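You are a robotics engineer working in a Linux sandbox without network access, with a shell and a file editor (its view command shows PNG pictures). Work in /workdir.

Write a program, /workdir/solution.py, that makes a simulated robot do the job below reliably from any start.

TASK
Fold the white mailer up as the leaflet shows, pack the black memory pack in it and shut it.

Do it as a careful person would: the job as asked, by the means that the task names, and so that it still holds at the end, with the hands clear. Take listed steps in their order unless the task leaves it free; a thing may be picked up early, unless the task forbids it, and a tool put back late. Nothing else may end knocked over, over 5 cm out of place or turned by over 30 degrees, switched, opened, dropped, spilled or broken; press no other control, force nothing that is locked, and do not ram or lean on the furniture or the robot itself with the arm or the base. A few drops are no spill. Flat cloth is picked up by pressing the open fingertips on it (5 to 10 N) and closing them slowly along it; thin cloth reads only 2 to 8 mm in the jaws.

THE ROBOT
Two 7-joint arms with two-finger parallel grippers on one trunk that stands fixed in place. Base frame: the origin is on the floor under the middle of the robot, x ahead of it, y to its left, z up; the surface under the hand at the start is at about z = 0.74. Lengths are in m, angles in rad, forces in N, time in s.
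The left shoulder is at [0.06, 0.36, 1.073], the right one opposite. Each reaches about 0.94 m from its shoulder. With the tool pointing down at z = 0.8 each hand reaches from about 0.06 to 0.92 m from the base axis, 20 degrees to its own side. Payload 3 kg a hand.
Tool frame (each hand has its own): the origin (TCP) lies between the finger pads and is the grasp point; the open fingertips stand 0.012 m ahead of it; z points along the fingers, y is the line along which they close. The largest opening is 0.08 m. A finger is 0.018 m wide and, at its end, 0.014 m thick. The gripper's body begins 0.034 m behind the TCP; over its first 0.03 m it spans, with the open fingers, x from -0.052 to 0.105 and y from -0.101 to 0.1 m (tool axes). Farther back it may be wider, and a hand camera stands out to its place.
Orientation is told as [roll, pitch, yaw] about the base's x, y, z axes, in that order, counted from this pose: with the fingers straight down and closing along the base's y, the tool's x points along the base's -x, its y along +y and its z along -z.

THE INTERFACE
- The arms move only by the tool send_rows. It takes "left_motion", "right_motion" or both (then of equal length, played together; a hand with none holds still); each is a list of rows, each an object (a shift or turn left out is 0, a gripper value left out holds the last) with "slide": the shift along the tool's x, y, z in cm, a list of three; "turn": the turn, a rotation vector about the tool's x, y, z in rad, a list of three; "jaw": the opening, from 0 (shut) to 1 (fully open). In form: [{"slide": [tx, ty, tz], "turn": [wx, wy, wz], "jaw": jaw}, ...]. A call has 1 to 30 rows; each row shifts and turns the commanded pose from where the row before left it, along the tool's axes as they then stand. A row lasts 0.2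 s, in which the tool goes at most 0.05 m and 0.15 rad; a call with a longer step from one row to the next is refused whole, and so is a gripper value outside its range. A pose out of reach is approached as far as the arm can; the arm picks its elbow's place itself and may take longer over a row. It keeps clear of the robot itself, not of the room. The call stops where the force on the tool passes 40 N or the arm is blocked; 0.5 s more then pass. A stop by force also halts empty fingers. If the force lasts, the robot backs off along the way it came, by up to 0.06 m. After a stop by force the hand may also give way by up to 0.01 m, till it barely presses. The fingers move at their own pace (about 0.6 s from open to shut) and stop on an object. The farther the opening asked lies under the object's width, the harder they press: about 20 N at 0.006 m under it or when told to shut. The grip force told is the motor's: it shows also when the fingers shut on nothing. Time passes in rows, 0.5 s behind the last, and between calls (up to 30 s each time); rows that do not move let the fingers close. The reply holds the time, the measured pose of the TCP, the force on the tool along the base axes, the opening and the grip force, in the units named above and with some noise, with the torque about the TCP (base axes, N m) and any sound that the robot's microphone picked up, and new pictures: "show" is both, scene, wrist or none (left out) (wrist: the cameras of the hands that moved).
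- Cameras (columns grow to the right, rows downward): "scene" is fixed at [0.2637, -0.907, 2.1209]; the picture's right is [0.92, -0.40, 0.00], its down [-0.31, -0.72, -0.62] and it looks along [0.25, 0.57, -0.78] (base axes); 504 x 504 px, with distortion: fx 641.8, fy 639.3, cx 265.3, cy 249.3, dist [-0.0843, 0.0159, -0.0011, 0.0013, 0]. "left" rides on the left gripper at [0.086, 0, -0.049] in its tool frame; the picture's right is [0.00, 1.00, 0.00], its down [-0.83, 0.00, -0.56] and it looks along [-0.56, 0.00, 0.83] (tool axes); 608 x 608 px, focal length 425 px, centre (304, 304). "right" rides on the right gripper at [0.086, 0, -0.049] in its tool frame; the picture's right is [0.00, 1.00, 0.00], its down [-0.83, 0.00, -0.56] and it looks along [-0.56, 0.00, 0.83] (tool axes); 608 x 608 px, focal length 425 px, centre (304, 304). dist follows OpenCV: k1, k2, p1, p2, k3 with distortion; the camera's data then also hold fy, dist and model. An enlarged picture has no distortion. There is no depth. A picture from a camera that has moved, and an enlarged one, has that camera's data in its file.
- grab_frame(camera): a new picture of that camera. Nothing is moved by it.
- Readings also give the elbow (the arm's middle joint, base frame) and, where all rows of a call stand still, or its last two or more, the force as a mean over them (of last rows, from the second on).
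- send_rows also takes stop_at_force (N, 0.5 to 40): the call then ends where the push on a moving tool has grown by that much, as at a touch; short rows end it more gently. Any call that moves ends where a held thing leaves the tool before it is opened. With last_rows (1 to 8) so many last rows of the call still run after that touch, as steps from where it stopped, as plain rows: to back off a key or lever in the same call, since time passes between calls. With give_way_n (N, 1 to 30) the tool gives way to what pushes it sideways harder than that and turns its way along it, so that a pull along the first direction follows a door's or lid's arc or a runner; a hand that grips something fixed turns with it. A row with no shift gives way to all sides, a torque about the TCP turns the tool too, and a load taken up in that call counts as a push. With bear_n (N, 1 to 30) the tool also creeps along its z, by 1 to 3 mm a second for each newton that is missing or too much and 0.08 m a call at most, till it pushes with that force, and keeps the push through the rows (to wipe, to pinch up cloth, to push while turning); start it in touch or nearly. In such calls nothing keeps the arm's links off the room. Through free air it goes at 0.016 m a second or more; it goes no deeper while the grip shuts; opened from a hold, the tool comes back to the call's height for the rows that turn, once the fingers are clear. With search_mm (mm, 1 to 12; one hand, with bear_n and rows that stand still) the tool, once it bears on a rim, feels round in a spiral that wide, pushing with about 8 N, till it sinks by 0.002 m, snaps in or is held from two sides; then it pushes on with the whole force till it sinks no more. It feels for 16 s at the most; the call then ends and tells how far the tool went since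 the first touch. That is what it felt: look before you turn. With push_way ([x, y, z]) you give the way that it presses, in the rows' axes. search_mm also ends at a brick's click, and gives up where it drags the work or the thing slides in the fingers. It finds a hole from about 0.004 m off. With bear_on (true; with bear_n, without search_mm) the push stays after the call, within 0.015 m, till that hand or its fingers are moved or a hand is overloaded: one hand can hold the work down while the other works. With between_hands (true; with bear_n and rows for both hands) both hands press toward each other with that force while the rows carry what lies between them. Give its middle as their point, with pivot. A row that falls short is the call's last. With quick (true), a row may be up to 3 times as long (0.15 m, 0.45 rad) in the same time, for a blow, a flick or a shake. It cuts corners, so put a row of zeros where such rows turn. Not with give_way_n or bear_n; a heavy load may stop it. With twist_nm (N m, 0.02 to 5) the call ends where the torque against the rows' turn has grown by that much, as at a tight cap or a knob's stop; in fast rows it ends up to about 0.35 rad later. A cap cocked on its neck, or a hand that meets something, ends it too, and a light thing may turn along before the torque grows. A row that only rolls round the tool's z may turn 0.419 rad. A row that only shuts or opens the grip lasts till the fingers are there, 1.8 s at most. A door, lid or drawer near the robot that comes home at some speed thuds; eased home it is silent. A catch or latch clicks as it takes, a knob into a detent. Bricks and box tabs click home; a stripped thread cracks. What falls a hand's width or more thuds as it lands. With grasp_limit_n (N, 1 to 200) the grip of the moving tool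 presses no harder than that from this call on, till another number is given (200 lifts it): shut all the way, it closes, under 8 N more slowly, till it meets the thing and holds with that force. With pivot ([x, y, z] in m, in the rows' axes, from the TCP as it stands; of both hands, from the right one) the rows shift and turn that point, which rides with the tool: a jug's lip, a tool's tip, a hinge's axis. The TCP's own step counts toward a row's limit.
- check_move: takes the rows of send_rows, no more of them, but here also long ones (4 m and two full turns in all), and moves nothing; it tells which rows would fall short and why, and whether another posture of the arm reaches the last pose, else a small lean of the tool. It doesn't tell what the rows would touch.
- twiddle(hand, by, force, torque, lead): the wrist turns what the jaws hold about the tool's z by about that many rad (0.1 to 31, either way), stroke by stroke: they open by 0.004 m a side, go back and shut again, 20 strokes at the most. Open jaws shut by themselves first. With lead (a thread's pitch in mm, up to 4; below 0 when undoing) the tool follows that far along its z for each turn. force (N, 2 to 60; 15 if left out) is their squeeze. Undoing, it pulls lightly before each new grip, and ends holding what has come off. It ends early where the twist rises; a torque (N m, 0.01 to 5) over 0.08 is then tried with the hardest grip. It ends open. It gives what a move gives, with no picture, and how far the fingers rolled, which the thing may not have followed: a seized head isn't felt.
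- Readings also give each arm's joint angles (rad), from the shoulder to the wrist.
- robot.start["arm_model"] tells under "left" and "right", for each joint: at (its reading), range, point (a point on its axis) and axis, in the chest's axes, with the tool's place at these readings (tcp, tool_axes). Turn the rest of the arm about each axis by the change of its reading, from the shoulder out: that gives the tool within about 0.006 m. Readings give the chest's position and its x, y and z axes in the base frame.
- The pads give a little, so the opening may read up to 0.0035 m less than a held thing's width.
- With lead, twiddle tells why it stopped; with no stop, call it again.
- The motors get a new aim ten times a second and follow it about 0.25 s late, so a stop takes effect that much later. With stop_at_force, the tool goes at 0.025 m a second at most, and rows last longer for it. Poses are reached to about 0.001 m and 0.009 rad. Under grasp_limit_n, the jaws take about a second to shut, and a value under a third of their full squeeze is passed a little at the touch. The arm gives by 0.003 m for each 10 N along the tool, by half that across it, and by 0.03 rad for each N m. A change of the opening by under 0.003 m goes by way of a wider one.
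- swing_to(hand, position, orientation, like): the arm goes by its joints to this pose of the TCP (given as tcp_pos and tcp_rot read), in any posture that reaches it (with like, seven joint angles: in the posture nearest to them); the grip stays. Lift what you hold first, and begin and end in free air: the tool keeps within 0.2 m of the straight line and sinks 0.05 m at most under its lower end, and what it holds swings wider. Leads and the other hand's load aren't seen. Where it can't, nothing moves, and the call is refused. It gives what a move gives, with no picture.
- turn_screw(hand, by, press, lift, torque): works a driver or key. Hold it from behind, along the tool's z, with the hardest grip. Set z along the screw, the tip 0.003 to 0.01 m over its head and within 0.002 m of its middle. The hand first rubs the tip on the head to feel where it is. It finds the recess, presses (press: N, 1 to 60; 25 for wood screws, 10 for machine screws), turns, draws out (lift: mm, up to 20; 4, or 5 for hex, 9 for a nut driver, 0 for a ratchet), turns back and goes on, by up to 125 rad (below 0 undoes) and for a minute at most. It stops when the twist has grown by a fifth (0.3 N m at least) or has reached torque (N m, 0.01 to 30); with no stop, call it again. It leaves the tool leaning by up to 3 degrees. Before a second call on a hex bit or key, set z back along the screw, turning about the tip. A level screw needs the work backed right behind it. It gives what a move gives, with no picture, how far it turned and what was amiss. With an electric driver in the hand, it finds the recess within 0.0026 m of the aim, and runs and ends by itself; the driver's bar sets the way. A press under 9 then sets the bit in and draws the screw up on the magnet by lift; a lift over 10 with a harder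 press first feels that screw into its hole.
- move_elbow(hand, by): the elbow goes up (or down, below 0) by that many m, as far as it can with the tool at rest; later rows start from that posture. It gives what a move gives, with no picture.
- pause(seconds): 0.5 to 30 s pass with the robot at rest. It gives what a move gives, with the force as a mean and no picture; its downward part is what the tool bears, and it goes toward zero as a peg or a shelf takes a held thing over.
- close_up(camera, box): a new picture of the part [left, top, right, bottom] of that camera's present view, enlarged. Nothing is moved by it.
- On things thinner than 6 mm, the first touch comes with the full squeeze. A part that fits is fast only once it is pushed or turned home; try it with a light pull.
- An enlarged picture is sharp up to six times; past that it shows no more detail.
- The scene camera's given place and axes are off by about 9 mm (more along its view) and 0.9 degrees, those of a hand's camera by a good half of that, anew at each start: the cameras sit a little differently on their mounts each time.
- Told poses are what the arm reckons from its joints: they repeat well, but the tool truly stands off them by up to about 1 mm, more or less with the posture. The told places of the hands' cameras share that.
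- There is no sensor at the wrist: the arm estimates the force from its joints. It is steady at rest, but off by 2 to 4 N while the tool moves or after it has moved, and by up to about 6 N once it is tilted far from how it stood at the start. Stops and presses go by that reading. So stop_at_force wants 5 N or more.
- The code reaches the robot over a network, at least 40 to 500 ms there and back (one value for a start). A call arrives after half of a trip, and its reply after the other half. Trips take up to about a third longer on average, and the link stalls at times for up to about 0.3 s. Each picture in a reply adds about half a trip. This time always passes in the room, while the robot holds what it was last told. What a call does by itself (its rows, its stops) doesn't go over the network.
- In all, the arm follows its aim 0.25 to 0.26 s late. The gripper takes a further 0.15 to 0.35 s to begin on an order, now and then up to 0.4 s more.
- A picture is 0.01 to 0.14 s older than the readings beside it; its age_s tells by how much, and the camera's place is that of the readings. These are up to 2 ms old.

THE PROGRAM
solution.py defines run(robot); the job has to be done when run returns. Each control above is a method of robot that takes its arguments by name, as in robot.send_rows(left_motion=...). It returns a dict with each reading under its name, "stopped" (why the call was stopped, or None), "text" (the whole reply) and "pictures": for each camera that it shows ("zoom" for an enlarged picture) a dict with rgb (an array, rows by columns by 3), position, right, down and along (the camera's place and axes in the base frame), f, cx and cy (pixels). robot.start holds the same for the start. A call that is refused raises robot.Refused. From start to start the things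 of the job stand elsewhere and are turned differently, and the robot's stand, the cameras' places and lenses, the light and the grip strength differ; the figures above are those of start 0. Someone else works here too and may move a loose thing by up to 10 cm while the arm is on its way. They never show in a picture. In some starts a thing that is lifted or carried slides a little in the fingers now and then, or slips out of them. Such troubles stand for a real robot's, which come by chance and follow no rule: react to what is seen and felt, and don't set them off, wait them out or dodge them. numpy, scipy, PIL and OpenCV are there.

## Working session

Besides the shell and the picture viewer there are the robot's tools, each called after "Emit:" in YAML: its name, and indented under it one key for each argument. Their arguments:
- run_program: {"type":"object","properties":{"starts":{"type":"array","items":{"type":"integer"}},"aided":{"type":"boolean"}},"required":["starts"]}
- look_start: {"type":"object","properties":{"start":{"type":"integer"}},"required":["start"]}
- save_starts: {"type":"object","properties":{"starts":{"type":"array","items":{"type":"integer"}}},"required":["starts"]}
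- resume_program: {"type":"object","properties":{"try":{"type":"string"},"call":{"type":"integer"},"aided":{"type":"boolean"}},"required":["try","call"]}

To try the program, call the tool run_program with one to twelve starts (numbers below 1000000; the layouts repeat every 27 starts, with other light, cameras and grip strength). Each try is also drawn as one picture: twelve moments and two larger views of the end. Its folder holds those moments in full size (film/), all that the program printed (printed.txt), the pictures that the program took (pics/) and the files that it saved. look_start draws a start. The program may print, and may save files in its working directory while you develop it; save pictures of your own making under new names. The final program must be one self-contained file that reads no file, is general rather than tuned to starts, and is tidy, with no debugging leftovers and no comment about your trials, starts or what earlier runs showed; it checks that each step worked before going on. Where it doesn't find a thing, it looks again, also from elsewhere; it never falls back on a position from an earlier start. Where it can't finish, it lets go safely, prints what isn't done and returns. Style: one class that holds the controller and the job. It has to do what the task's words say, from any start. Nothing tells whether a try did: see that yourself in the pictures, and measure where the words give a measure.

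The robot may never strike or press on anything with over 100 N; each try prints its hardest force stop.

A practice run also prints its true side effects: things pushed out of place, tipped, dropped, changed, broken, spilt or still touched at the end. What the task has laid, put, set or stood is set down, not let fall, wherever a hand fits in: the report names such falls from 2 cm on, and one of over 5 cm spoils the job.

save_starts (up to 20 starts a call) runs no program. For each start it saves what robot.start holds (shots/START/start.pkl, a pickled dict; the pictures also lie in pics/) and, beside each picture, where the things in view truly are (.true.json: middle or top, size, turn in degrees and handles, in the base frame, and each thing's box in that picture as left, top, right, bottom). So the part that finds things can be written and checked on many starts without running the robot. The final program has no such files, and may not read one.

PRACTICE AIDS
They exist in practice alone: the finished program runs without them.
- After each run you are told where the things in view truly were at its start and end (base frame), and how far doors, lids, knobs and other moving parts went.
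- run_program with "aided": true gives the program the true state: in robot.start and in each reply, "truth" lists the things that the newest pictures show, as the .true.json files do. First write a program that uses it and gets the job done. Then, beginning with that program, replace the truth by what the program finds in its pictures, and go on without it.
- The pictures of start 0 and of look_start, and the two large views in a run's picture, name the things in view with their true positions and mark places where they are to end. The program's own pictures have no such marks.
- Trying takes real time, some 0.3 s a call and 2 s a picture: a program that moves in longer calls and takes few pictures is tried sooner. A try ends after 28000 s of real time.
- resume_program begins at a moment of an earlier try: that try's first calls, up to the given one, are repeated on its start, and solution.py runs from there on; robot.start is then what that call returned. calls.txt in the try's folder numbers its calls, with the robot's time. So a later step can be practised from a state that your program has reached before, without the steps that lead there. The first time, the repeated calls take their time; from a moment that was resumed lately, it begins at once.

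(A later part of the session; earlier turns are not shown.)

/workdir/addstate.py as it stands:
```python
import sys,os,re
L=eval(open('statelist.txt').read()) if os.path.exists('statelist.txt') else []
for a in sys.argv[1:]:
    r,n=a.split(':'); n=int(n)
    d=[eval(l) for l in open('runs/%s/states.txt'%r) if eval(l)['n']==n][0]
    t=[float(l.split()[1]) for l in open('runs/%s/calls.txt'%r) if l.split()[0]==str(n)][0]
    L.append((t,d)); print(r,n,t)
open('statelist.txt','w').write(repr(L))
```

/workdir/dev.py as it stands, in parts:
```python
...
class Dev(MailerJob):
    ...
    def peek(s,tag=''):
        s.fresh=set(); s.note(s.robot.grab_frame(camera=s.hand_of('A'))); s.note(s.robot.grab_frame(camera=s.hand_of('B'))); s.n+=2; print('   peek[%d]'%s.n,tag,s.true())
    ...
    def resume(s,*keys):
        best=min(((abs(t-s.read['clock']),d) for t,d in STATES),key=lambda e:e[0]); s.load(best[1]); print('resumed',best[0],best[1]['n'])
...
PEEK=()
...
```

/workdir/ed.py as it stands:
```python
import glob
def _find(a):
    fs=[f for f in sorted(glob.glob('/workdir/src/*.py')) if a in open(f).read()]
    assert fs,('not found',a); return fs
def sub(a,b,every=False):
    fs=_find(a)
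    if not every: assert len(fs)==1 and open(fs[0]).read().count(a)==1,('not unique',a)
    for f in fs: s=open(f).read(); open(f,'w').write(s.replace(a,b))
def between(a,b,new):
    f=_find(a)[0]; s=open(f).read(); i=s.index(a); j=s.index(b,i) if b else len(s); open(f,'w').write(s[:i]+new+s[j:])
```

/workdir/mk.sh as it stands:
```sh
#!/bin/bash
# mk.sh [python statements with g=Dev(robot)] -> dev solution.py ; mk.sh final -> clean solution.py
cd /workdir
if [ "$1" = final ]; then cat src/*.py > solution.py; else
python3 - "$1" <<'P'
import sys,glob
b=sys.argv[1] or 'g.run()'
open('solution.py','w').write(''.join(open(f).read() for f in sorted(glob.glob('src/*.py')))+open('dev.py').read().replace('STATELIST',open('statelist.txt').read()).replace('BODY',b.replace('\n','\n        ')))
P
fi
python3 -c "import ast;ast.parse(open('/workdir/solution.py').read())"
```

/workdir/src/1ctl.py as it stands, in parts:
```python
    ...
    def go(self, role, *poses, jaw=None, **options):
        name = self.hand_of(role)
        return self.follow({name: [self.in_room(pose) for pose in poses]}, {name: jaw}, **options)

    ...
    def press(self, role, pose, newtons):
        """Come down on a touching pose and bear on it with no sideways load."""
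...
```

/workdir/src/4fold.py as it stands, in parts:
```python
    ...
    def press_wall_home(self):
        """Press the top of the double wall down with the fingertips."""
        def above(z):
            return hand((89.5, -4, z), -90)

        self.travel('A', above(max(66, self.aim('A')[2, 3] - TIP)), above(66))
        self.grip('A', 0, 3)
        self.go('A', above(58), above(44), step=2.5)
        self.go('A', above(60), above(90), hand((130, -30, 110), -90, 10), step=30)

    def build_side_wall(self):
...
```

```bash
cd /workdir; R=$(ls -d runs/* | tail -1); cut -c1-200 $R/log.txt; grep -E "lock_side|press_wall" $R/trace.txt | sed 's/ B\[.*//' | cut -c1-150
```

```text
resumed 0.0 241
   confirm[245] r301 w2 [0.4 0.1 0.3]
   [256] run:1313 stopped in row 2 (left hand): the held thing left the tool; the commanded pose is now the measured one
[271] 611s  [ 547.2 -216.8  -90.2] [0.95] clicks 0 err [-0.8  0.2 -0.2] tilt 0 | fe- 88/86 o- 51/51 t- 46/43 i- 61/63
   confirm[275] r249 w1 [ 0.3 -0.1  0.2]
   peek[282] gather_side_wall:1008 err [ 1.2  1.2 -0.2] tilt 0 | front 86/90 be- 86/88 o- 51/84 t- 46/43 i- 61/63
   peek[285] gather_side_wall:1010 err [ 1.2  1.2 -0.2] tilt 0 | front 86/90 be- 86/88 o- 51/85 t- 46/43 i- 61/63
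   peek[288] gather_side_wall:1010 err [ 1.2  1.2 -0.2] tilt 0 | front 86/90 be- 86/88 o- 51/85 t- 46/43 i- 61/63
   peek[291] gather_side_wall:1010 err [ 0.2  1.2 -0.2] tilt 0 | front 86/90 be- 86/89 o- 51/86 t- 46/43 i- 61/63
   peek[294] gather_side_wall:1011 err [ 0.2  1.2 -0.2] tilt 0 | front 86/90 be- 86/89 o- 51/86 t- 46/41 i- 61/90
Building a side wall: the inner wall is caught.
[308] 678s Building a side wall [ 546.9 -215.8  -90.1] [0.95] clicks 0 err [-0.1  0.2 -0.1] tilt 0 | fe- 88/86 o- 51/51 t- 42/36 i- 62/68
   confirm[312] r258 w1 [-0.1 -0.1  0.1]
   peek[319] gather_side_wall:1008 err [ 0.9  0.2 -0.1] tilt 0 | front 86/90 be- 86/88 o- 51/85 t- 42/36 i- 62/68
   peek[322] gather_side_wall:1010 err [-0.1  0.2 -0.1] tilt 0 | front 86/90 be- 86/88 o- 51/85 t- 42/36 i- 62/68
   peek[325] gather_side_wall:1010 err [-0.1  1.2 -0.1] tilt 0 | front 86/90 be- 86/88 o- 51/85 t- 42/36 i- 62/67
   peek[328] gather_side_wall:1010 err [-0.1  1.2 -0.1] tilt 0 | front 86/90 be- 86/88 o- 51/85 t- 42/36 i- 62/67
   peek[331] gather_side_wall:1011 err [-1.1  2.2  0.9] tilt 0 | front 86/90 be- 86/88 o- 51/86 t- 42/35 i- 62/68
Building a side wall: the inner wall is caught.
[346] 747s Building a side wall [ 547.1 -217.   -90.5] [0.95] clicks 0 err [-0.9 -0.  -0.5] tilt 0 | be- 87/85 o- 50/51 t- 36/22 i- 56/69
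   confirm[350] r250 w1 [ 0.3 -0.   0.3]
   peek[357] gather_side_wall:1008 err [ 0.1  1.  -0.5] tilt 0 | front 86/90 o- 50/85 t- 36/22 i- 56/68
   peek[360] gather_side_wall:1010 err [0.1 1.  0.5] tilt 0 | front 86/90 o- 50/85 t- 36/22 i- 56/68
   peek[363] gather_side_wall:1010 err [0.1 1.  0.5] tilt 0 | front 86/90 o- 50/85 t- 36/22 i- 56/68
   peek[366] gather_side_wall:1010 err [0.1 1.  0.5] tilt 0 | front 86/90 be- 87/88 o- 50/86 t- 36/22 i- 56/68
   peek[369] gather_side_wall:1011 err [-0.9  1.   0.5] tilt 0 | front 86/90 fe- 88/90 be- 87/89 o- 50/89 i- 56/97
   [370] lock_side_wall:1017 stopped in row 3 (left hand): the held thing left the tool; the commanded pose is now the measured one
   [374] lock_side_wall:1017 stopped in row 3 (left hand): the held thing left the tool; the commanded pose is now the measured one
   [378] lock_side_wall:1020 stopped in row 2 (left hand): the held thing left the tool; the commanded pose is now the measured one
   [389] lock_side_wall:1026 heard: click, click
[403] 850s Building a side wall [ 546.6 -218.2  -90.5] [0.97] clicks 2 err [-0.4  0.8 -0.5] tilt 0 | o- 89/90 t- 90/81 i- 90/98
   confirm[407] r304 w2 [ 0. -0. -0.]
[428] 903s Raising a side flap [ 547.1 -219.2  -90.7] [0.95] clicks 2 err [-0.9 -0.2  0.3] tilt 0 | o+ 42/42 t- 90/81 i- 90/98
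   confirm[432] r302 w5 [-0.2 -0.1 -0. ]
   [443] lock_side_wall:1017 stopped in row 2 (right hand): the held thing left the tool; the commanded pose is now the measured one
   [446] lock_side_wall:1020 heard: click, click
[461] 972s Building a side wall [ 548.5 -220.3  -90.8] [0.96] clicks 2 err [-0.5  0.7  0.2] tilt 0 | o+ 90/90 t+ 90/93 i+ 90/86 t- 90/80 i- 90/99
   [465] pack [620.5 116.5 180. ] err [0.5 0.5 0. ]
   [468] pack [621. 116. 180.] err [1. 0. 0.]
   [475] set_pack_down:708 stopped in row 6 (left hand): the force on the tool changed by as much as was asked; the commanded pose now lies on the row's line, as far along as th
[482] 1013s Putting the pack in [ 548.4 -220.1  -90.8] [0.97] clicks 2 err [-0.6  0.9  0.2] tilt 0 | t+ 90/93 i+ 90/86 t- 90/80 i- 90/99
   [486] pack [ 553.5 -220.5  180. ] err [0.5 0.5 1. ]
[490] 1027s Putting the pack in [ 548.5 -220.6  -90.7] [0.97] clicks 2 err [-0.5  0.4  0.3] tilt 0 | t+ 90/93 i+ 90/86 t- 90/80 i- 90/99
   confirm[494] r162 w3 [-0.2  0.   0. ]
[516] 1083s Folding a wing in [ 548.5 -220.6  -90.8] [0.96] clicks 2 err [-0.5  0.4  0.2] tilt 0 | t+ 90/93 i+ 90/86 w+ 92/90 t- 90/80 i- 90/99
   confirm[520] r183 w6 [-0.  -0.3  0. ]
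[543] 1144s Folding a wing in [ 547.7 -219.9  -91.1] [0.96] clicks 2 err [-0.3  0.1 -0.1] tilt 0 | t+ 89/93 i+ 90/86 t- 90/80 i- 90/99 w- 93/92
   confirm[547] r174 w6 [-0.1  0.1 -0.1]
[558] 1178s Turning the mailer [ 551.7 -211.6 -179.9] [0.96] clicks 2 err [-1.3  0.4  0.1] tilt 0 | t+ 89/93 i+ 90/86 w+ 92/90 t- 90/80
   confirm[563] r211 w3 [ 0.3  0.  -0.2]
[591] 1263s Shutting the lid [ 551.6 -203.6 -179.5] [1.0] clicks 2 err [-0.4  0.4 -0.5] tilt 0 | lid 90/91 t+ 89/93 i+ 90/86 w+ 92/90 t- 90/80 i- 90/99
295 652 lock_side_wall:1017 A[76.9 -4.6 16.4] F[-5.  1.  1.] j40.3 g25
296 653 lock_side_wall:1017 A[79.6 -5.1 16.3] F[-9.  0.  1.] j40.3 g25
332 720 lock_side_wall:1017 A[81.9 -3.2 16.5] F[5. 1. 0.] j36.5 g13
333 721 lock_side_wall:1017 A[85.9 -3.2 16. ] F[5. 1. 2.] j32.0 g24
334 723 lock_side_wall:1017 A[87.2 -3.8 16. ] F[-3.  1.  1.] j32.0 g23
370 789 lock_side_wall:1017 A[80.1 -2.8 16. ] F[5. 0. 0.] j25.3 g3
371 791 lock_side_wall:1017 A[78.6 -4.1 16.1] F[-0.  0.  2.] j34.3 g2
372 792 lock_side_wall:1017 A[77.3 -4.9 16.9] F[ 2.  1. -0.] j33.8 g2
373 794 lock_side_wall:1017 A[81.9 -5.1 17. ] F[2. 0. 1.] j24.5 g2
374 796 lock_side_wall:1017 A[86.4 -4.8 16.7] F[2. 1. 1.] j14.3 g6
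375 798 lock_side_wall:1017 A[85.5 -5.1 17.1] F[-3.  1.  2.] j16.5 g0
376 799 lock_side_wall:1017 A[86.6 -4.3 17.1] F[-4. -2.  1.] j16.5 g1
377 801 lock_side_wall:1017 A[88.7 -5.4 16.1] F[-5. -0.  0.] j11.5 g2
378 802 lock_side_wall:1020 A[89.  -4.2 17.3] F[-2.  0. -0.] j11.5 g2
379 803 lock_side_wall:1020 A[88.9 -4.4 17.1] F[-2.  0.  0.] j11.5 g2
380 806 lock_side_wall:1020 A[88.7 -3.2 12.7] F[-0. -3. 13.] j11.2 g2
381 808 lock_side_wall:1022 A[89.7 -2.9 12.1] F[ 3. -4. 15.] j9.0 g27
382 810 lock_side_wall:1023 A[89.3 -2.8 11.6] F[ 6. -6. 22.] j9.7 g5
383 812 lock_side_wall:1026 A[90.2 -4.  12.7] F[-2. -0. -2.] j9.2 g3
384 814 lock_side_wall:1022 A[89.9 -3.9 13.5] F[-1. -0. -2.] j9.0 g27
385 817 lock_side_wall:1023 A[89.  -3.4 11.6] F[ 5. -6. 21.] j10.5 g4
386 819 lock_side_wall:1026 A[89.7 -4.4 13.4] F[-2.  1.  0.] j9.5 g1
387 821 lock_side_wall:1022 A[89.7 -4.  14. ] F[-1.  2. -0.] j9.0 g27
388 824 lock_side_wall:1023 A[89.1 -3.3 10.7] F[ 4. -5. 19.] j10.5 g4
389 827 lock_side_wall:1026 A[89.7 -4.3 13.2] F[-1.  0. -2.] j9.5 g1
390 829 lock_side_wall:1027 A[90.  -4.  14.1] F[0. 1. 1.] j39.5 g0
391 830 lock_side_wall:1028 A[89.8 -4.6 65.1] F[1. 2. 0.] j39.5 g0
392 832 press_wall_home:1035 A[89.5 -3.9 65.8] F[1. 1. 1.] j39.5 g0
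393 834 press_wall_home:1036 A[89.6 -4.1 66. ] F[ 0.  0. -0.] j0.0 g21
394 837 press_wall_home:1037 A[88.3 -3.3 56.5] F[ 5. -4. 23.] j0.0 g21
395 838 press_wall_home:1038 A[130.3 -30.  110.1] F[-1. -1.  1.] j0.0 g21
440 933 lock_side_wall:1017 A[78.7 -4.3 16.4] F[ 1. -0.  0.] j33.5 g2
441 935 lock_side_wall:1017 A[83.3 -4.3 16.7] F[-1.  1.  1.] j24.5 g2
442 937 lock_side_wall:1017 A[87.3 -3.9 18.9] F[-0. -1.  5.] j17.5 g6
443 939 lock_side_wall:1017 A[91.4 -3.5 19.4] F[-0.  0.  0.] j14.5 g0
444 940 lock_side_wall:1017 A[91.6 -3.7 19.3] F[-1. -0.  0.] j11.5 g0
445 941 lock_side_wall:1017 A[90.2 -4.1 17.4] F[1. 1. 0.] j11.8 g0
446 943 lock_side_wall:1020 A[89.7 -3.6 10.3] F[ 3. -3. 16.] j12.0 g2
447 946 lock_side_wall:1022 A[90.5 -3.6 10.3] F[ 5. -4. 15.] j9.2 g27
448 948 lock_side_wall:1023 A[90.5 -3.2  9.5] F[ 4. -6. 23.] j9.5 g3
449 951 lock_side_wall:1027 A[90.4 -3.7  9.8] F[ 0. -0.  1.] j40.5 g0
450 953 lock_side_wall:1028 A[88.6 -4.7 65.6] F[-0. -0.  0.] j40.5 g0
451 954 press_wall_home:1035 A[88.7 -4.4 65.6] F[-1.  0.  0.] j40.5 g0
452 956 press_wall_home:1036 A[88.7 -4.6 65.7] F[-1.  1. -0.] j0.0 g19
453 959 press_wall_home:1037 A[88.2 -3.9 55.4] F[ -1. -10.  31.] j0.0 g19
454 961 press_wall_home:1038 A[130.1 -30.2 109.8] F[ 0.  0. -0.] j0.0 g18
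```

```bash
cd /workdir; for r in runs/041_start* runs/042_start*; do echo == $r; grep -E "^\[" $r/log.txt | grep -E "back wall|Turning|ears|Building|Shutting" | sed -E 's/\[ ?[-0-9. ]+\] \[[0-9., ]+\] //; s/err \[[^]]*\] tilt [0-9]+ //' | cut -c1-150 | tail -9; done 2>&1 | head -90
```

```text
== runs/041_start0
[241] 492s Folding the ears in [556.2 -63.2 270. ] [] clicks 0 | front 84/? back 87/? fe+ 87/87 be+ 84/84
[262] 545s Folding the ears in [555.2 -64.2 270. ] [] clicks 0 | front 84/? back 87/? fe- 87/87 be- 83/83
[318] 643s Building a side wall [555.2 -64.2 270. ] [] clicks 2 | front 90/90 back 87/? o- 89/89
[398] 784s Building a side wall [553.2 -66.2 270. ] [] clicks 0 | front 90/? back 87/? o+ 90/90
[487] 946s Turning the mailer [577.2 -62.2 180. ] [] clicks 0 | 
[3964] 7210s Shutting the lid [606.2 -11.2 179. ] [] clicks 0 | lid 52/52
[4001] 7300s Shutting the lid [605.2  21.8 178. ] [] clicks 0 | lid 52/52
[4035] 7384s Shutting the lid [607.2  33.8 179. ] [] clicks 0 | lid 84/84
[4068] 7463s Shutting the lid [601.2 112.8 172. ] [] clicks 0 | lid 57/57
== runs/041_start22
[136] 256s Turning the mailer [ 548.6 -158.2 -135. ] [] clicks 0 | 
[161] 315s Raising the back wall [ 545.6 -154.2 -136. ] [] clicks 0 | front 85/85 back 87/87 lid 1/1 tuck 1/1
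[173] 334s Turning the mailer [ 547.6 -160.2  -90. ] [] clicks 0 | 
[195] 388s Folding the ears in [ 545.6 -160.2  -90. ] [] clicks 0 | front 85/? back 87/? fe+ 88/88 be+ 82/82
[217] 442s Folding the ears in [ 543.6 -160.2  -90. ] [] clicks 0 | front 85/? back 87/? fe- 86/86 be- 84/84
[271] 539s Building a side wall [ 540.6 -162.2  -90. ] [] clicks 0 | front 85/? back 87/? o- 40/40
[471] 888s Building a side wall [ 538.6 -166.2  -90. ] [] clicks 0 | front 85/? back 87/? o- 17/17
[502] 940s Building a side wall [ 537.6 -165.2  -90. ] [] clicks 0 | front 85/? back 87/? o- 18/18
[533] 992s Building a side wall [ 535.6 -165.2  -90. ] [] clicks 0 | front 85/? back 87/? o- 17/17
== runs/041_start26
[108] 239s Turning the mailer [ 513.1 -212.4 -135. ] [] clicks 0 | 
[133] 305s Raising the back wall [ 510.1 -208.4 -137. ] [] clicks 0 | front 85/85 back 87/87 lid 1/1 tuck 1/1
[145] 330s Turning the mailer [ 549.1 -214.4  -90. ] [] clicks 0 | 
[167] 391s Folding the ears in [ 549.1 -214.4  -90. ] [] clicks 0 | front 85/? back 87/? fe+ 88/88 be+ 82/82
[189] 452s Folding the ears in [ 548.1 -214.4  -90. ] [] clicks 0 | front 85/? back 87/? fe- 87/87 be- 85/85
[244] 565s Building a side wall [ 547.1 -216.4  -90. ] [] clicks 2 | front 90/90 back 87/? o- 89/89
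[324] 731s Building a side wall [ 549.1 -217.4  -90. ] [] clicks 2 | front 90/? back 87/? o+ 89/89
[411] 920s Turning the mailer [ 552.1 -212.4 -180. ] [] clicks 0 | 
[445] 1013s Shutting the lid [ 553.1 -196.4 -180. ] [] clicks 0 | lid 90/90
== runs/041_start4
[212] 417s Folding the ears in [545.8 -62.5 -90. ] [] clicks 0 | front 84/? back 87/? fe+ 85/85 be+ 83/83
[234] 470s Folding the ears in [544.8 -62.5 -90. ] [] clicks 0 | front 84/? back 87/? fe- 89/89 be- 84/84
[290] 567s Building a side wall [544.8 -64.5 -90. ] [] clicks 2 | front 90/90 back 87/? o- 89/89
[369] 704s Building a side wall [538.8 -65.5 -90. ] [] clicks 2 | front 90/? back 87/? o+ 89/89
[455] 860s Turning the mailer [ 547.8  -62.5 -180. ] [] clicks 0 | 
[487] 938s Shutting the lid [ 548.8  -54.5 -180. ] [] clicks 0 | lid 60/60
[519] 1017s Shutting the lid [ 548.8    8.5 -180. ] [] clicks 0 | lid 63/63
[552] 1096s Shutting the lid [ 547.8   71.5 -180. ] [] clicks 0 | lid 63/63
[585] 1174s Shutting the lid [ 546.8  132.5 -180. ] [] clicks 0 | lid 63/63
== runs/042_start13
[129] 232s Turning the mailer clicks 0 | 
[156] 295s Raising the back wall clicks 0 | back 87/87
[169] 318s Turning the mailer clicks 0 | 
[192] 374s Folding the ears in clicks 0 | fe+ 89/87 be+ 82/79
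[215] 431s Folding the ears in clicks 0 | fe- 86/85 be- 84/84
[277] 551s Building a side wall clicks 0 | fe- 89/85 be- 90/84 o- 42/41 t- 47/41 i- 62/67
[303] 610s Building a side wall clicks 0 | fe- 89/85 be- 90/84 o- 51/51 t- 46/41 i- 62/67
[326] 657s Building a side wall clicks 0 | fe- 89/85 be- 90/84 o- 52/52 t- 47/41 i- 62/67
[352] 718s Building a side wall clicks 0 | fe- 89/85 be- 90/84 o- 51/51 t- 46/41 i- 63/67
== runs/042_start20
[148] 252s Turning the mailer clicks 0 | 
[175] 310s Raising the back wall clicks 0 | back 88/87
[189] 333s Turning the mailer clicks 0 | fe+ -7/-9
[212] 385s Folding the ears in clicks 0 | fe+ 87/87 be+ 84/83
[235] 440s Folding the ears in clicks 0 | fe- 90/89 be- 87/86
[294] 542s Building a side wall clicks 2 | o- 89/89 t- 90/86 i- 90/93
[351] 642s Building a side wall clicks 2 | o+ 90/89 i+ 90/88 t- 90/86 i- 90/93
[439] 799s Turning the mailer clicks 2 | i+ 90/88 t- 90/86
[496] 879s Shutting the lid clicks 2 | lid 90/91 i+ 90/88 t- 90/86
== runs/042_start5
[131] 267s Turning the mailer clicks 0 | fe+ -7/-8
[158] 335s Raising the back wall clicks 0 | back 88/88
[171] 362s Turning the mailer clicks 0 | 
[194] 422s Folding the ears in clicks 0 | fe+ 89/89 be+ 82/81
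[217] 486s Folding the ears in clicks 0 | fe- 88/86 be- 86/86
[281] 621s Building a side wall clicks 0 | fe- 90/86 be- 90/86 o- 41/41 t- 46/42 i- 62/66
[303] 672s Building a side wall clicks 0 | fe- 90/86 be- 90/86 o- 52/52 t- 47/42 i- 62/66
[333] 744s Building a side wall clicks 0 | fe- 90/86 be- 90/86 o- 52/52 t- 47/42 i- 61/66
[357] 802s Building a side wall clicks 0 | fe- 90/86 be- 90/86 o- 51/52 t- 48/42 i- 61/66
== runs/042_start9
[147] 307s Turning the mailer clicks 0 | 
[174] 375s Raising the back wall clicks 0 | back 88/87 fe+ -13/-11 be+ -11/-14
[188] 403s Turning the mailer clicks 0 | 
[211] 465s Folding the ears in clicks 0 | fe+ 85/84 be+ 85/84
[234] 530s Folding the ears in clicks 0 | fe- 88/91 be- 83/81
[291] 664s Building a side wall clicks 0 | fe- 92/89 o- 40/41 t- 45/31 i- 62/52
[313] 716s Building a side wall clicks 0 | fe- 92/89 o- 51/52 t- 46/40 i- 62/65
[337] 771s Building a side wall clicks 0 | fe- 92/90 o- 52/52 t- 46/39 i- 60/65
[359] 824s Building a side wall clicks 0 | fe- 92/90 o- 52/52 t- 47/40 i- 60/65
```

```bash
cd /workdir; python3 - <<'P'
from ed import *
sub("""        self.go('A', above(58), above(44), step=2.5)
""","""        self.press('A', above(56.5), 33)
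""")
P
cat > e4.txt <<'P'
global PEEK; PEEK=('press_wall_home',)
g.resume(); g.side=-1; g.build_side_wall(); g.peek()
P
./mk.sh "$(cat e4.txt)" && echo built
```

```text
built
```

Emit:
resume_program:
  try: "042_start5"
  call: 241
  aided: true

```text
start 5: the program ran to its end; ended at 604 s after 34 calls; force stops 0; side effects: none; picture: runs/047_start5/film.png
truly, at the start (base frame, m): white mailer middle [0.472, -0.108, 0.741], turned -170.0 degrees; black memory pack middle [0.465, 0.084, 0.753], turned -112.0 degrees; white mailer inside top [0.473, -0.112, 0.743], turned -170.0 degrees; white mailer tuck flap middle [0.515, -0.346, 0.741], turned to -0.0 degrees (shut 90.0, open 0.0); white mailer lid middle [0.501, -0.27, 0.741], turned to -0.0 degrees (shut 90.0, open 0.0); white mailer left lid wing middle [0.601, -0.253, 0.741], turned to 0.0 degrees (shut 90.0, open 0.0); white mailer right lid wing middle [0.402, -0.289, 0.741], turned to 0.0 degrees (shut 90.0, open 0.0); white mailer back wall middle [0.487, -0.19, 0.741], turned to -0.0 degrees (shut 90.0, open 0.0); white dust washer middle [0.563, 0.212, 0.746], turned 90.0 degrees; microswitch middle [0.496, 0.228, 0.745], turned -93.0 degrees; steel stick middle [0.563, 0.286, 0.784], turned -90.0 degrees; white mailer left front ear middle [0.57, -0.007, 0.741], turned to -0.0 degrees (shut 90.0, open 0.0); microswitch middle [0.445, 0.227, 0.745], turned -97.0 degrees; white mailer left back ear middle [0.599, -0.168, 0.741], turned to 0.0 degrees (shut 90.0, open 0.0); white mailer right back ear middle [0.374, -0.208, 0.741], turned to 0.0 degrees (shut 90.0, open 0.0); white mailer front wall middle [0.457, -0.026, 0.741], turned to 0.0 degrees (shut 90.0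, open 0.0)
truly, at the end (base frame, m): white mailer middle [0.548, -0.218, 0.741], turned -91.0 degrees; black memory pack middle [0.62, 0.116, 0.753], turned 180.0 degrees; white mailer inside top [0.552, -0.218, 0.743], turned -91.0 degrees; white mailer left wall top middle [0.549, -0.127, 0.795], turned to 88.1 degrees (shut 90.0, open 0.0); white mailer left lid wing middle [0.617, -0.117, 0.85], turned to 0.1 degrees (shut 90.0, open 0.0); white mailer left front ear middle [0.517, -0.127, 0.767], turned to 89.5 degrees (shut 90.0, open 0.0); white mailer left outer wall middle [0.549, -0.124, 0.768], turned to 89.4 degrees (shut 90.0, open 0.0); white mailer left inner wall middle [0.549, -0.131, 0.769], turned to 91.2 degrees (shut 90.0, open 0.0); white mailer left back ear middle [0.584, -0.128, 0.769], turned to 89.4 degrees (shut 90.0, open 0.0); white mailer right front ear middle [0.515, -0.308, 0.767], turned to 88.7 degrees (shut 90.0, open 0.0); white mailer front wall middle [0.492, -0.217, 0.768], turned to 89.8 degrees (shut 90.0, open 0.0); white mailer right lid wing middle [0.615, -0.32, 0.85], turned to 0.2 degrees (shut 90.0, open 0.0); white mailer right back ear middle [0.582, -0.312, 0.769], turned to 80.8 degrees (shut 90.0, open 0.0); white mailer lid middle [0.616, -0.218, 0.849], turned to -0.2 degrees (shut 90.0, open 0.0); white mailer right outer wall middle [0.547, -0.338, 0.742], turned to 0.5 degrees (shut 90.0, open 0.0); white mailer right wall top middle [0.546, -0.368, 0.742], turned to -0.0 degrees (shut 90.0, open 0.0)
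truly, parts that move: white mailer tuck flap turns from 90 (shut) to 0 (open) degrees: -0 at the start, -0 to 0.9 on the way, 0.9 at the end; white mailer lid turns from 90 (shut) to 0 (open) degrees: -0 at the start, -0.3 to -0 on the way, -0.2 at the end; white mailer left lid wing turns from 90 (shut) to 0 (open) degrees: 0 at the start, 0 to 0.1 on the way, 0.1 at the end; white mailer right lid wing turns from 90 (shut) to 0 (open) degrees: 0 at the start, 0 to 0.2 on the way, 0.2 at the end; white mailer back wall turns from 90 (shut) to 0 (open) degrees: -0 at the start, -0 to 84.2 on the way, 84.2 at the end; white mailer left front ear turns from 90 (shut) to 0 (open) degrees: -0 at the start, -0 to 90.4 on the way, 89.5 at the end; white mailer left back ear turns from 90 (shut) to 0 (open) degrees: 0 at the start, 0 to 92.2 on the way, 89.4 at the end; white mailer right back ear turns from 90 (shut) to 0 (open) degrees: 0 at the start, 0 to 80.9 on the way, 80.8 at the end
```

```bash
cd /workdir; R=$(ls -d runs/* | tail -1); cut -c1-200 $R/log.txt; grep -E "lock_side|press_wall" $R/trace.txt | sed 's/ B\[.*//' | cut -c1-150
```

```text
resumed 0.0 241
   confirm[245] r302 w2 [0.4 0.1 0.3]
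   [259] lock_side_wall:1023 heard: click, click
   peek[270] press_wall_home:1038 err [-0.7  1.2  0.7] tilt 0 | front 86/90 back 80/84 fe- 88/90 be- 86/89 o- 43/89 t- 0/88 i- 0/91
   peek[275]  err [-0.7  1.2  0.7] tilt 0 | t- 90/88
253 568 lock_side_wall:1017 A[78.9 -3.  16.7] F[ 2.  2. -1.] j33.5 g2
254 569 lock_side_wall:1017 A[82.9 -3.3 18. ] F[1. 2. 1.] j24.3 g2
255 571 lock_side_wall:1017 A[87.  -3.6 17.8] F[-1.  1.  1.] j19.0 g1
256 573 lock_side_wall:1017 A[88.9 -3.8 18.1] F[-1.  0.  1.] j11.5 g2
257 575 lock_side_wall:1020 A[88.8 -2.7 11.6] F[-2. -1. 13.] j11.8 g3
258 577 lock_side_wall:1022 A[89.9 -2.5 11.7] F[ 5. -5. 14.] j9.0 g27
259 580 lock_side_wall:1023 A[89.5 -2.1 10.5] F[ 4. -4. 18.] j10.0 g2
260 582 lock_side_wall:1027 A[89.8 -1.7 10.7] F[1. 1. 4.] j39.5 g0
261 584 lock_side_wall:1028 A[90.3 -4.1 66.4] F[-0.  1.  0.] j39.5 g0
262 585 press_wall_home:1035 A[89.5 -3.6 66.6] F[-0.  1.  1.] j39.5 g0
263 587 press_wall_home:1036 A[89.6 -3.7 66.8] F[-0.  1.  1.] j0.0 g21
264 588 press_wall_home:1037 A[89.  -3.3 60.6] F[-0.  1.  1.] j0.0 g22
265 591 press_wall_home:1037 A[88.3 -3.5 56.6] F[ 4. -3. 18.] j0.0 g21
266 593 press_wall_home:1037 A[88.1 -3.4 56.1] F[ 5. -5. 30.] j0.0 g21
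267 594 press_wall_home:1037 A[88.2 -3.3 56. ] F[ 3. -3. 31.] j0.0 g22
268 596 press_wall_home:1038 A[130.8 -29.7 110.6] F[-1.  0.  2.] j0.0 g21
```

```bash
cd /workdir; ./mk.sh && echo built; cat > lg.sh <<'P'
#!/bin/bash
# compact logs of run number $1
for r in /workdir/runs/$1_*; do echo "== $(basename $r)"; grep -vE "held thing left|confirm\[|as much as was asked" $r/log.txt | sed -E 's/; the commanded.*//; s/ +/ /g' | cut -c1-${2:-130}; done
P
chmod +x lg.sh
```

```text
built
```

Emit:
run_program:
  starts: [271,272,273,276]

```text
start 271: the program ran to its end; ended at 857 s after 478 calls; force stops 1, the hardest at 40 N; side effects: none; picture: runs/048_start271/film.png
truly, at the start (base frame, m): white mailer middle [0.515, -0.163, 0.741], turned -112.0 degrees; black memory pack middle [0.671, 0.127, 0.753], turned -149.0 degrees; white mailer inside top [0.519, -0.164, 0.743], turned -112.0 degrees; white dust washer middle [0.563, 0.312, 0.746], turned 90.0 degrees; red ball knob middle [0.639, 0.38, 0.758], turned 90.0 degrees; steel stick middle [0.563, 0.386, 0.784], turned -90.0 degrees; pink stick holder middle [0.563, 0.386, 0.747], turned -90.0 degrees; white mailer right lid wing middle [0.631, -0.318, 0.741], turned to 0.0 degrees (shut 90.0, open 0.0); white mailer right back ear middle [0.548, -0.3, 0.741], turned to 0.0 degrees (shut 90.0, open 0.0); white mailer left inner wall middle [0.582, 0.004, 0.741], turned to 0.0 degrees (shut 90.0, open 0.0); white mailer lid middle [0.668, -0.224, 0.741], turned to -0.0 degrees (shut 90.0, open 0.0); white mailer back wall middle [0.592, -0.194, 0.741], turned to -0.0 degrees (shut 90.0, open 0.0); white mailer tuck flap middle [0.74, -0.253, 0.741], turned to -0.0 degrees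 (shut 90.0, open 0.0); white mailer left wall top middle [0.571, -0.024, 0.741], turned to 0.0 degrees (shut 90.0, open 0.0); white mailer right outer wall middle [0.47, -0.274, 0.741], turned to -0.0 degrees (shut 90.0, open 0.0); white mailer right wall top middle [0.459, -0.302, 0.741], turned to 0.0 degrees (shut 90.0, open 0.0)
truly, at the end (base frame, m): white mailer middle [0.54, -0.106, 0.741], turned 180.0 degrees; white mailer right wall top middle [0.45, -0.106, 0.794], turned to 92.9 degrees (shut 90.0, open 0.0); white mailer lid middle [0.54, -0.106, 0.792], turned to 91.0 degrees (shut 90.0, open 0.0); white mailer right front ear middle [0.45, -0.073, 0.767], turned to 89.5 degrees (shut 90.0, open 0.0); white mailer front wall middle [0.541, -0.049, 0.768], turned to 89.0 degrees (shut 90.0, open 0.0); white mailer tuck flap middle [0.541, -0.052, 0.767], turned to 88.5 degrees (shut 90.0, open 0.0); white mailer right lid wing middle [0.459, -0.106, 0.773], turned to 92.9 degrees (shut 90.0, open 0.0); white mailer back wall middle [0.54, -0.162, 0.768], turned to 91.4 degrees (shut 90.0, open 0.0); white mailer right back ear middle [0.45, -0.137, 0.766], turned to 89.5 degrees (shut 90.0, open 0.0); white mailer right inner wall middle [0.454, -0.106, 0.768], turned to 86.3 degrees (shut 90.0, open 0.0); white mailer right outer wall middle [0.447, -0.106, 0.768], turned to 89.5 degrees (shut 90.0, open 0.0); white mailer left wall top middle [0.631, -0.106, 0.795], turned to 88.3 degrees (shut 90.0, open 0.0); white mailer left lid wing middle [0.621, -0.106, 0.773], turned to 93.5 degrees (shut 90.0, open 0.0); white mailer left inner wall middle [0.627, -0.106, 0.769], turned to 90.9 degrees (shut 90.0, open 0.0); white mailer left outer wall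 middle [0.634, -0.106, 0.768], turned to 89.5 degrees (shut 90.0, open 0.0); microswitch middle [0.445, 0.327, 0.745], turned -97.0 degrees
truly, parts that move: white mailer right lid wing turns from 90 (shut) to 0 (open) degrees: 0 at the start, 0 to 157.1 on the way, 92.9 at the end; white mailer right back ear turns from 90 (shut) to 0 (open) degrees: 0 at the start, -29.4 to 144.4 on the way, 89.5 at the end; white mailer left inner wall turns from 90 (shut) to 0 (open) degrees: 0 at the start, 0 to 110.4 on the way, 90.9 at the end; white mailer lid turns from 90 (shut) to 0 (open) degrees: -0 at the start, -4.7 to 91.1 on the way, 91 at the end; white mailer back wall turns from 90 (shut) to 0 (open) degrees: -0 at the start, -0 to 148.6 on the way, 91.4 at the end; white mailer tuck flap turns from 90 (shut) to 0 (open) degrees: -0 at the start, -0 to 121.6 on the way, 88.5 at the end; white mailer left wall top turns from 90 (shut) to 0 (open) degrees: 0 at the start, -0.5 to 88.7 on the way, 88.3 at the end; white mailer right outer wall turns from 90 (shut) to 0 (open) degrees: -0 at the start, -0 to 90.6 on the way, 89.5 at the end

start 272: the program ran to its end; ended at 739 s after 418 calls; force stops 1, the hardest at 40 N; side effects: none; picture: runs/048_start272/film.png
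truly, at the start (base frame, m): white mailer middle [0.535, -0.092, 0.741], turned -70.0 degrees; black memory pack middle [0.568, 0.196, 0.753], turned 103.0 degrees; white mailer inside top [0.539, -0.091, 0.743], turned -70.0 degrees; white mailer right front ear middle [0.499, -0.228, 0.741], turned to -0.0 degrees (shut 90.0, open 0.0); white mailer right inner wall middle [0.598, -0.26, 0.741], turned to 0.0 degrees (shut 90.0, open 0.0); white mailer right wall top middle [0.587, -0.233, 0.741], turned to 0.0 degrees (shut 90.0, open 0.0); white mailer right outer wall middle [0.577, -0.205, 0.741], turned to -0.0 degrees (shut 90.0, open 0.0); white mailer right back ear middle [0.652, -0.171, 0.741], turned to 0.0 degrees (shut 90.0, open 0.0); white mailer front wall middle [0.458, -0.121, 0.741], turned to 0.0 degrees (shut 90.0, open 0.0); grey cloth tray middle [0.44, -0.492, 0.753], turned -90.0 degrees; yellow polishing cloth middle [0.692, -0.496, 0.761], its own corners [[0.599, -0.455, 0.747], [0.617, -0.527, 0.753], [0.757, -0.494, 0.741], [0.681, -0.384, 0.741]], 23% lying open; white mailer back wall middle [0.613, -0.063, 0.741], turned to -0.0 degrees (shut 90.0, open 0.0); white mailer left inner wall middle [0.473, 0.076, 0.741], turned to 0.0 degrees (shut 90.0, open 0.0); white mailer right lid wing middle [0.726, -0.13, 0.741], turned to 0.0 degrees (shut 90.0, open 0.0); white mailer left back ear middle [0.572, 0.044, 0.741], turned to 0.0 degrees (shut 90.0, open 0.0); white mailer left wall top middle [0.484, 0.048, 0.741], turned to 0.0 degrees (shut 90.0, open 0.0)
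truly, at the end (base frame, m): white mailer middle [0.545, -0.063, 0.741], turned -88.0 degrees; black memory pack middle [0.608, 0.265, 0.753], turned -179.0 degrees; white mailer inside top [0.549, -0.063, 0.743], turned -88.0 degrees; white mailer tuck flap middle [0.621, -0.06, 0.926], turned to 0.9 degrees (shut 90.0, open 0.0); white mailer left lid wing middle [0.609, 0.041, 0.85], turned to 0.2 degrees (shut 90.0, open 0.0); white mailer right lid wing middle [0.616, -0.162, 0.85], turned to 0.2 degrees (shut 90.0, open 0.0); white mailer left wall top middle [0.542, 0.027, 0.795], turned to 87.9 degrees (shut 90.0, open 0.0); white mailer lid middle [0.613, -0.061, 0.849], turned to -0.1 degrees (shut 90.0, open 0.0); white mailer right front ear middle [0.516, -0.155, 0.767], turned to 87.7 degrees (shut 90.0, open 0.0); white mailer left outer wall middle [0.542, 0.031, 0.768], turned to 89.4 degrees (shut 90.0, open 0.0); white mailer left inner wall middle [0.542, 0.024, 0.769], turned to 91.3 degrees (shut 90.0, open 0.0); white mailer right inner wall middle [0.551, -0.236, 0.766], turned to -0.5 degrees (shut 90.0, open 0.0); white mailer left back ear middle [0.576, 0.028, 0.769], turned to 89.5 degrees (shut 90.0, open 0.0); white mailer right back ear middle [0.584, -0.16, 0.769], turned to 69.8 degrees (shut 90.0, open 0.0); white mailer front wall middle [0.489, -0.065, 0.768], turned to 90.4 degrees (shut 90.0, open 0.0); white mailer right wall top middle [0.55, -0.212, 0.75], turned to 25.7 degrees (shut 90.0, open 0.0)
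truly, parts that move: white mailer right front ear turns from 90 (shut) to 0 (open) degrees: -0 at the start, -22.3 to 150.2 on the way, 87.7 at the end; white mailer right inner wall turns from 90 (shut) to 0 (open) degrees: 0 at the start, -1 to 13.2 on the way, -0.5 at the end; white mailer right wall top turns from 90 (shut) to 0 (open) degrees: 0 at the start, 0 to 57.1 on the way, 25.7 at the end; white mailer right outer wall turns from 90 (shut) to 0 (open) degrees: -0 at the start, -0 to 25.6 on the way, 7.6 at the end; white mailer right back ear turns from 90 (shut) to 0 (open) degrees: 0 at the start, -29.4 to 122.6 on the way, 69.8 at the end; white mailer front wall turns from 90 (shut) to 0 (open) degrees: 0 at the start, -0.1 to 144.2 on the way, 90.4 at the end; white mailer back wall turns from 90 (shut) to 0 (open) degrees: -0 at the start, -0 to 148.6 on the way, 84 at the end; white mailer left inner wall turns from 90 (shut) to 0 (open) degrees: 0 at the start, 0 to 111.6 on the way, 91.3 at the end

start 273: the program ran to its end; ended at 908 s after 470 calls; force stops 1, the hardest at 40 N; side effects: none; picture: runs/048_start273/film.png
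truly, at the start (base frame, m): white mailer middle [0.609, -0.179, 0.741], turned 151.0 degrees; black memory pack middle [0.567, 0.094, 0.753], turned 168.0 degrees; white mailer inside top [0.607, -0.183, 0.743], turned 151.0 degrees; white mailer lid middle [0.53, -0.323, 0.741], turned to -0.0 degrees (shut 90.0, open 0.0); white mailer back wall middle [0.569, -0.252, 0.741], turned to -0.0 degrees (shut 90.0, open 0.0); white mailer left lid wing middle [0.618, -0.373, 0.741], turned to 0.0 degrees (shut 90.0, open 0.0); white mailer tuck flap middle [0.493, -0.392, 0.741], turned to -0.0 degrees (shut 90.0, open 0.0); white mailer left back ear middle [0.67, -0.306, 0.741], turned to 0.0 degrees (shut 90.0, open 0.0); white mailer right lid wing middle [0.44, -0.276, 0.741], turned to 0.0 degrees (shut 90.0, open 0.0); white mailer right back ear middle [0.469, -0.196, 0.741], turned to 0.0 degrees (shut 90.0, open 0.0); white mailer left outer wall middle [0.714, -0.237, 0.741], turned to -0.0 degrees (shut 90.0, open 0.0); white mailer left wall top middle [0.74, -0.251, 0.741], turned to 0.0 degrees (shut 90.0, open 0.0); white mailer right outer wall middle [0.503, -0.122, 0.741], turned to -0.0 degrees (shut 90.0, open 0.0); white mailer right inner wall middle [0.451, -0.093, 0.741], turned to 0.0 degrees (shut 90.0, open 0.0); white mailer left inner wall middle [0.766, -0.265, 0.741], turned to 0.0 degrees (shut 90.0, open 0.0); white mailer right front ear middle [0.547, -0.052, 0.741], turned to -0.0 degrees (shut 90.0, open 0.0)
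truly, at the end (base frame, m): white mailer middle [0.554, -0.206, 0.741], turned -179.0 degrees; white mailer right wall top middle [0.463, -0.207, 0.794], turned to 92.8 degrees (shut 90.0, open 0.0); white mailer lid middle [0.554, -0.206, 0.792], turned to 91.0 degrees (shut 90.0, open 0.0); white mailer right front ear middle [0.463, -0.175, 0.767], turned to 89.5 degrees (shut 90.0, open 0.0); white mailer front wall middle [0.553, -0.149, 0.768], turned to 89.0 degrees (shut 90.0, open 0.0); white mailer tuck flap middle [0.553, -0.152, 0.767], turned to 88.6 degrees (shut 90.0, open 0.0); white mailer right lid wing middle [0.473, -0.207, 0.773], turned to 93.0 degrees (shut 90.0, open 0.0); white mailer right back ear middle [0.464, -0.238, 0.766], turned to 89.5 degrees (shut 90.0, open 0.0); white mailer back wall middle [0.554, -0.262, 0.768], turned to 91.4 degrees (shut 90.0, open 0.0); white mailer right inner wall middle [0.467, -0.207, 0.768], turned to 86.5 degrees (shut 90.0, open 0.0); white mailer right outer wall middle [0.46, -0.207, 0.768], turned to 89.5 degrees (shut 90.0, open 0.0); white mailer left wall top middle [0.644, -0.204, 0.795], turned to 87.8 degrees (shut 90.0, open 0.0); white mailer left inner wall middle [0.64, -0.204, 0.769], turned to 91.4 degrees (shut 90.0, open 0.0); white mailer left outer wall middle [0.647, -0.204, 0.768], turned to 89.5 degrees (shut 90.0, open 0.0); grey cloth tray middle [0.44, -0.642, 0.753], turned -90.0 degrees; microswitch middle [0.495, 0.227, 0.745], turned -97.0 degrees
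truly, parts that move: white mailer lid turns from 90 (shut) to 0 (open) degrees: -0 at the start, -3.8 to 91 on the way, 91 at the end; white mailer back wall turns from 90 (shut) to 0 (open) degrees: -0 at the start, -0 to 148.8 on the way, 91.4 at the end; white mailer left lid wing turns from 90 (shut) to 0 (open) degrees: 0 at the start, 0 to 159.8 on the way, 93.3 at the end; white mailer tuck flap turns from 90 (shut) to 0 (open) degrees: -0 at the start, -0 to 122.6 on the way, 88.6 at the end; white mailer left back ear turns from 90 (shut) to 0 (open) degrees: 0 at the start, -30 to 144.4 on the way, 89.5 at the end; white mailer right lid wing turns from 90 (shut) to 0 (open) degrees: 0 at the start, 0 to 156.9 on the way, 93 at the end; white mailer right back ear turns from 90 (shut) to 0 (open) degrees: 0 at the start, -30 to 140.6 on the way, 89.5 at the end; white mailer left outer wall turns from 90 (shut) to 0 (open) degrees: -0 at the start, -3.1 to 90.6 on the way, 89.5 at the end

start 276: the program ran to its end; ended at 745 s after 398 calls; force stops 0; side effects: none; picture: runs/048_start276/film.png
truly, at the start (base frame, m): white mailer middle [0.616, -0.158, 0.741], turned -119.0 degrees; black memory pack middle [0.519, 0.146, 0.753], turned 119.0 degrees; white mailer inside top [0.62, -0.16, 0.743], turned -119.0 degrees; white mailer right back ear middle [0.633, -0.298, 0.741], turned to 0.0 degrees (shut 90.0, open 0.0); white mailer right outer wall middle [0.559, -0.264, 0.741], turned to -0.0 degrees (shut 90.0, open 0.0); white mailer right wall top middle [0.544, -0.29, 0.741], turned to 0.0 degrees (shut 90.0, open 0.0); white mailer right lid wing middle [0.713, -0.327, 0.741], turned to 0.0 degrees (shut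 90.0, open 0.0); white mailer right inner wall middle [0.53, -0.315, 0.741], turned to 0.0 degrees (shut 90.0, open 0.0); microswitch middle [0.545, 0.378, 0.745], turned -97.0 degrees; microswitch middle [0.596, 0.378, 0.745], turned -93.0 degrees; white mailer back wall middle [0.689, -0.198, 0.741], turned to -0.0 degrees (shut 90.0, open 0.0); white dust washer middle [0.663, 0.362, 0.746], turned 90.0 degrees; white mailer lid middle [0.761, -0.237, 0.741], turned to -0.0 degrees (shut 90.0, open 0.0); white mailer right front ear middle [0.49, -0.22, 0.741], turned to -0.0 degrees (shut 90.0, open 0.0); white mailer left front ear middle [0.6, -0.019, 0.741], turned to -0.0 degrees (shut 90.0, open 0.0); yellow polishing cloth middle [0.742, -0.496, 0.761], its own corners [[0.649, -0.455, 0.747], [0.667, -0.527, 0.753], [0.807, -0.494, 0.741], [0.731, -0.384, 0.741]], 23% lying open
truly, at the end (base frame, m): white mailer middle [0.557, -0.032, 0.741], turned -89.0 degrees; black memory pack middle [0.621, 0.27, 0.753], turned 180.0 degrees; white mailer inside top [0.561, -0.032, 0.743], turned -89.0 degrees; white mailer tuck flap middle [0.633, -0.031, 0.926], turned to 0.9 degrees (shut 90.0, open 0.0); white mailer left lid wing middle [0.624, 0.07, 0.85], turned to 0.2 degrees (shut 90.0, open 0.0); white mailer right lid wing middle [0.627, -0.132, 0.85], turned to 0.1 degrees (shut 90.0, open 0.0); white mailer left wall top middle [0.556, 0.058, 0.795], turned to 87.8 degrees (shut 90.0, open 0.0); white mailer lid middle [0.625, -0.031, 0.849], turned to -0.1 degrees (shut 90.0, open 0.0); white mailer right front ear middle [0.527, -0.124, 0.767], turned to 87.6 degrees (shut 90.0, open 0.0); white mailer left outer wall middle [0.556, 0.061, 0.768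], turned to 89.4 degrees (shut 90.0, open 0.0); white mailer left inner wall middle [0.556, 0.054, 0.769], turned to 91.4 degrees (shut 90.0, open 0.0); white mailer left back ear middle [0.59, 0.058, 0.769], turned to 89.4 degrees (shut 90.0, open 0.0); white mailer right inner wall middle [0.56, -0.207, 0.762], turned to -0.7 degrees (shut 90.0, open 0.0); white mailer right back ear middle [0.595, -0.131, 0.769], turned to 67.1 degrees (shut 90.0, open 0.0); white mailer front wall middle [0.501, -0.033, 0.768], turned to 90.1 degrees (shut 90.0, open 0.0); white mailer right wall top middle [0.56, -0.181, 0.748], turned to 24.1 degrees (shut 90.0, open 0.0)
truly, parts that move: white mailer right back ear turns from 90 (shut) to 0 (open) degrees: 0 at the start, -28 to 120.1 on the way, 67.1 at the end; white mailer right outer wall turns from 90 (shut) to 0 (open) degrees: -0 at the start, -0 to 13.8 on the way, 5.4 at the end; white mailer right wall top turns from 90 (shut) to 0 (open) degrees: 0 at the start, 0 to 28.3 on the way, 24.1 at the end; white mailer right lid wing turns from 90 (shut) to 0 (open) degrees: 0 at the start, 0 to 0.2 on the way, 0.1 at the end; white mailer right inner wall turns from 90 (shut) to 0 (open) degrees: 0 at the start, -1 to 9.9 on the way, -0.7 at the end; white mailer back wall turns from 90 (shut) to 0 (open) degrees: -0 at the start, -0 to 148.2 on the way, 84 at the end; white mailer lid turns from 90 (shut) to 0 (open) degrees: -0 at the start, -0.2 to 12.9 on the way, -0.1 at the end; white mailer right front ear turns from 90 (shut) to 0 (open) degrees: -0 at the start, -18.3 to 150.8 on the way, 87.6 at the end
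```

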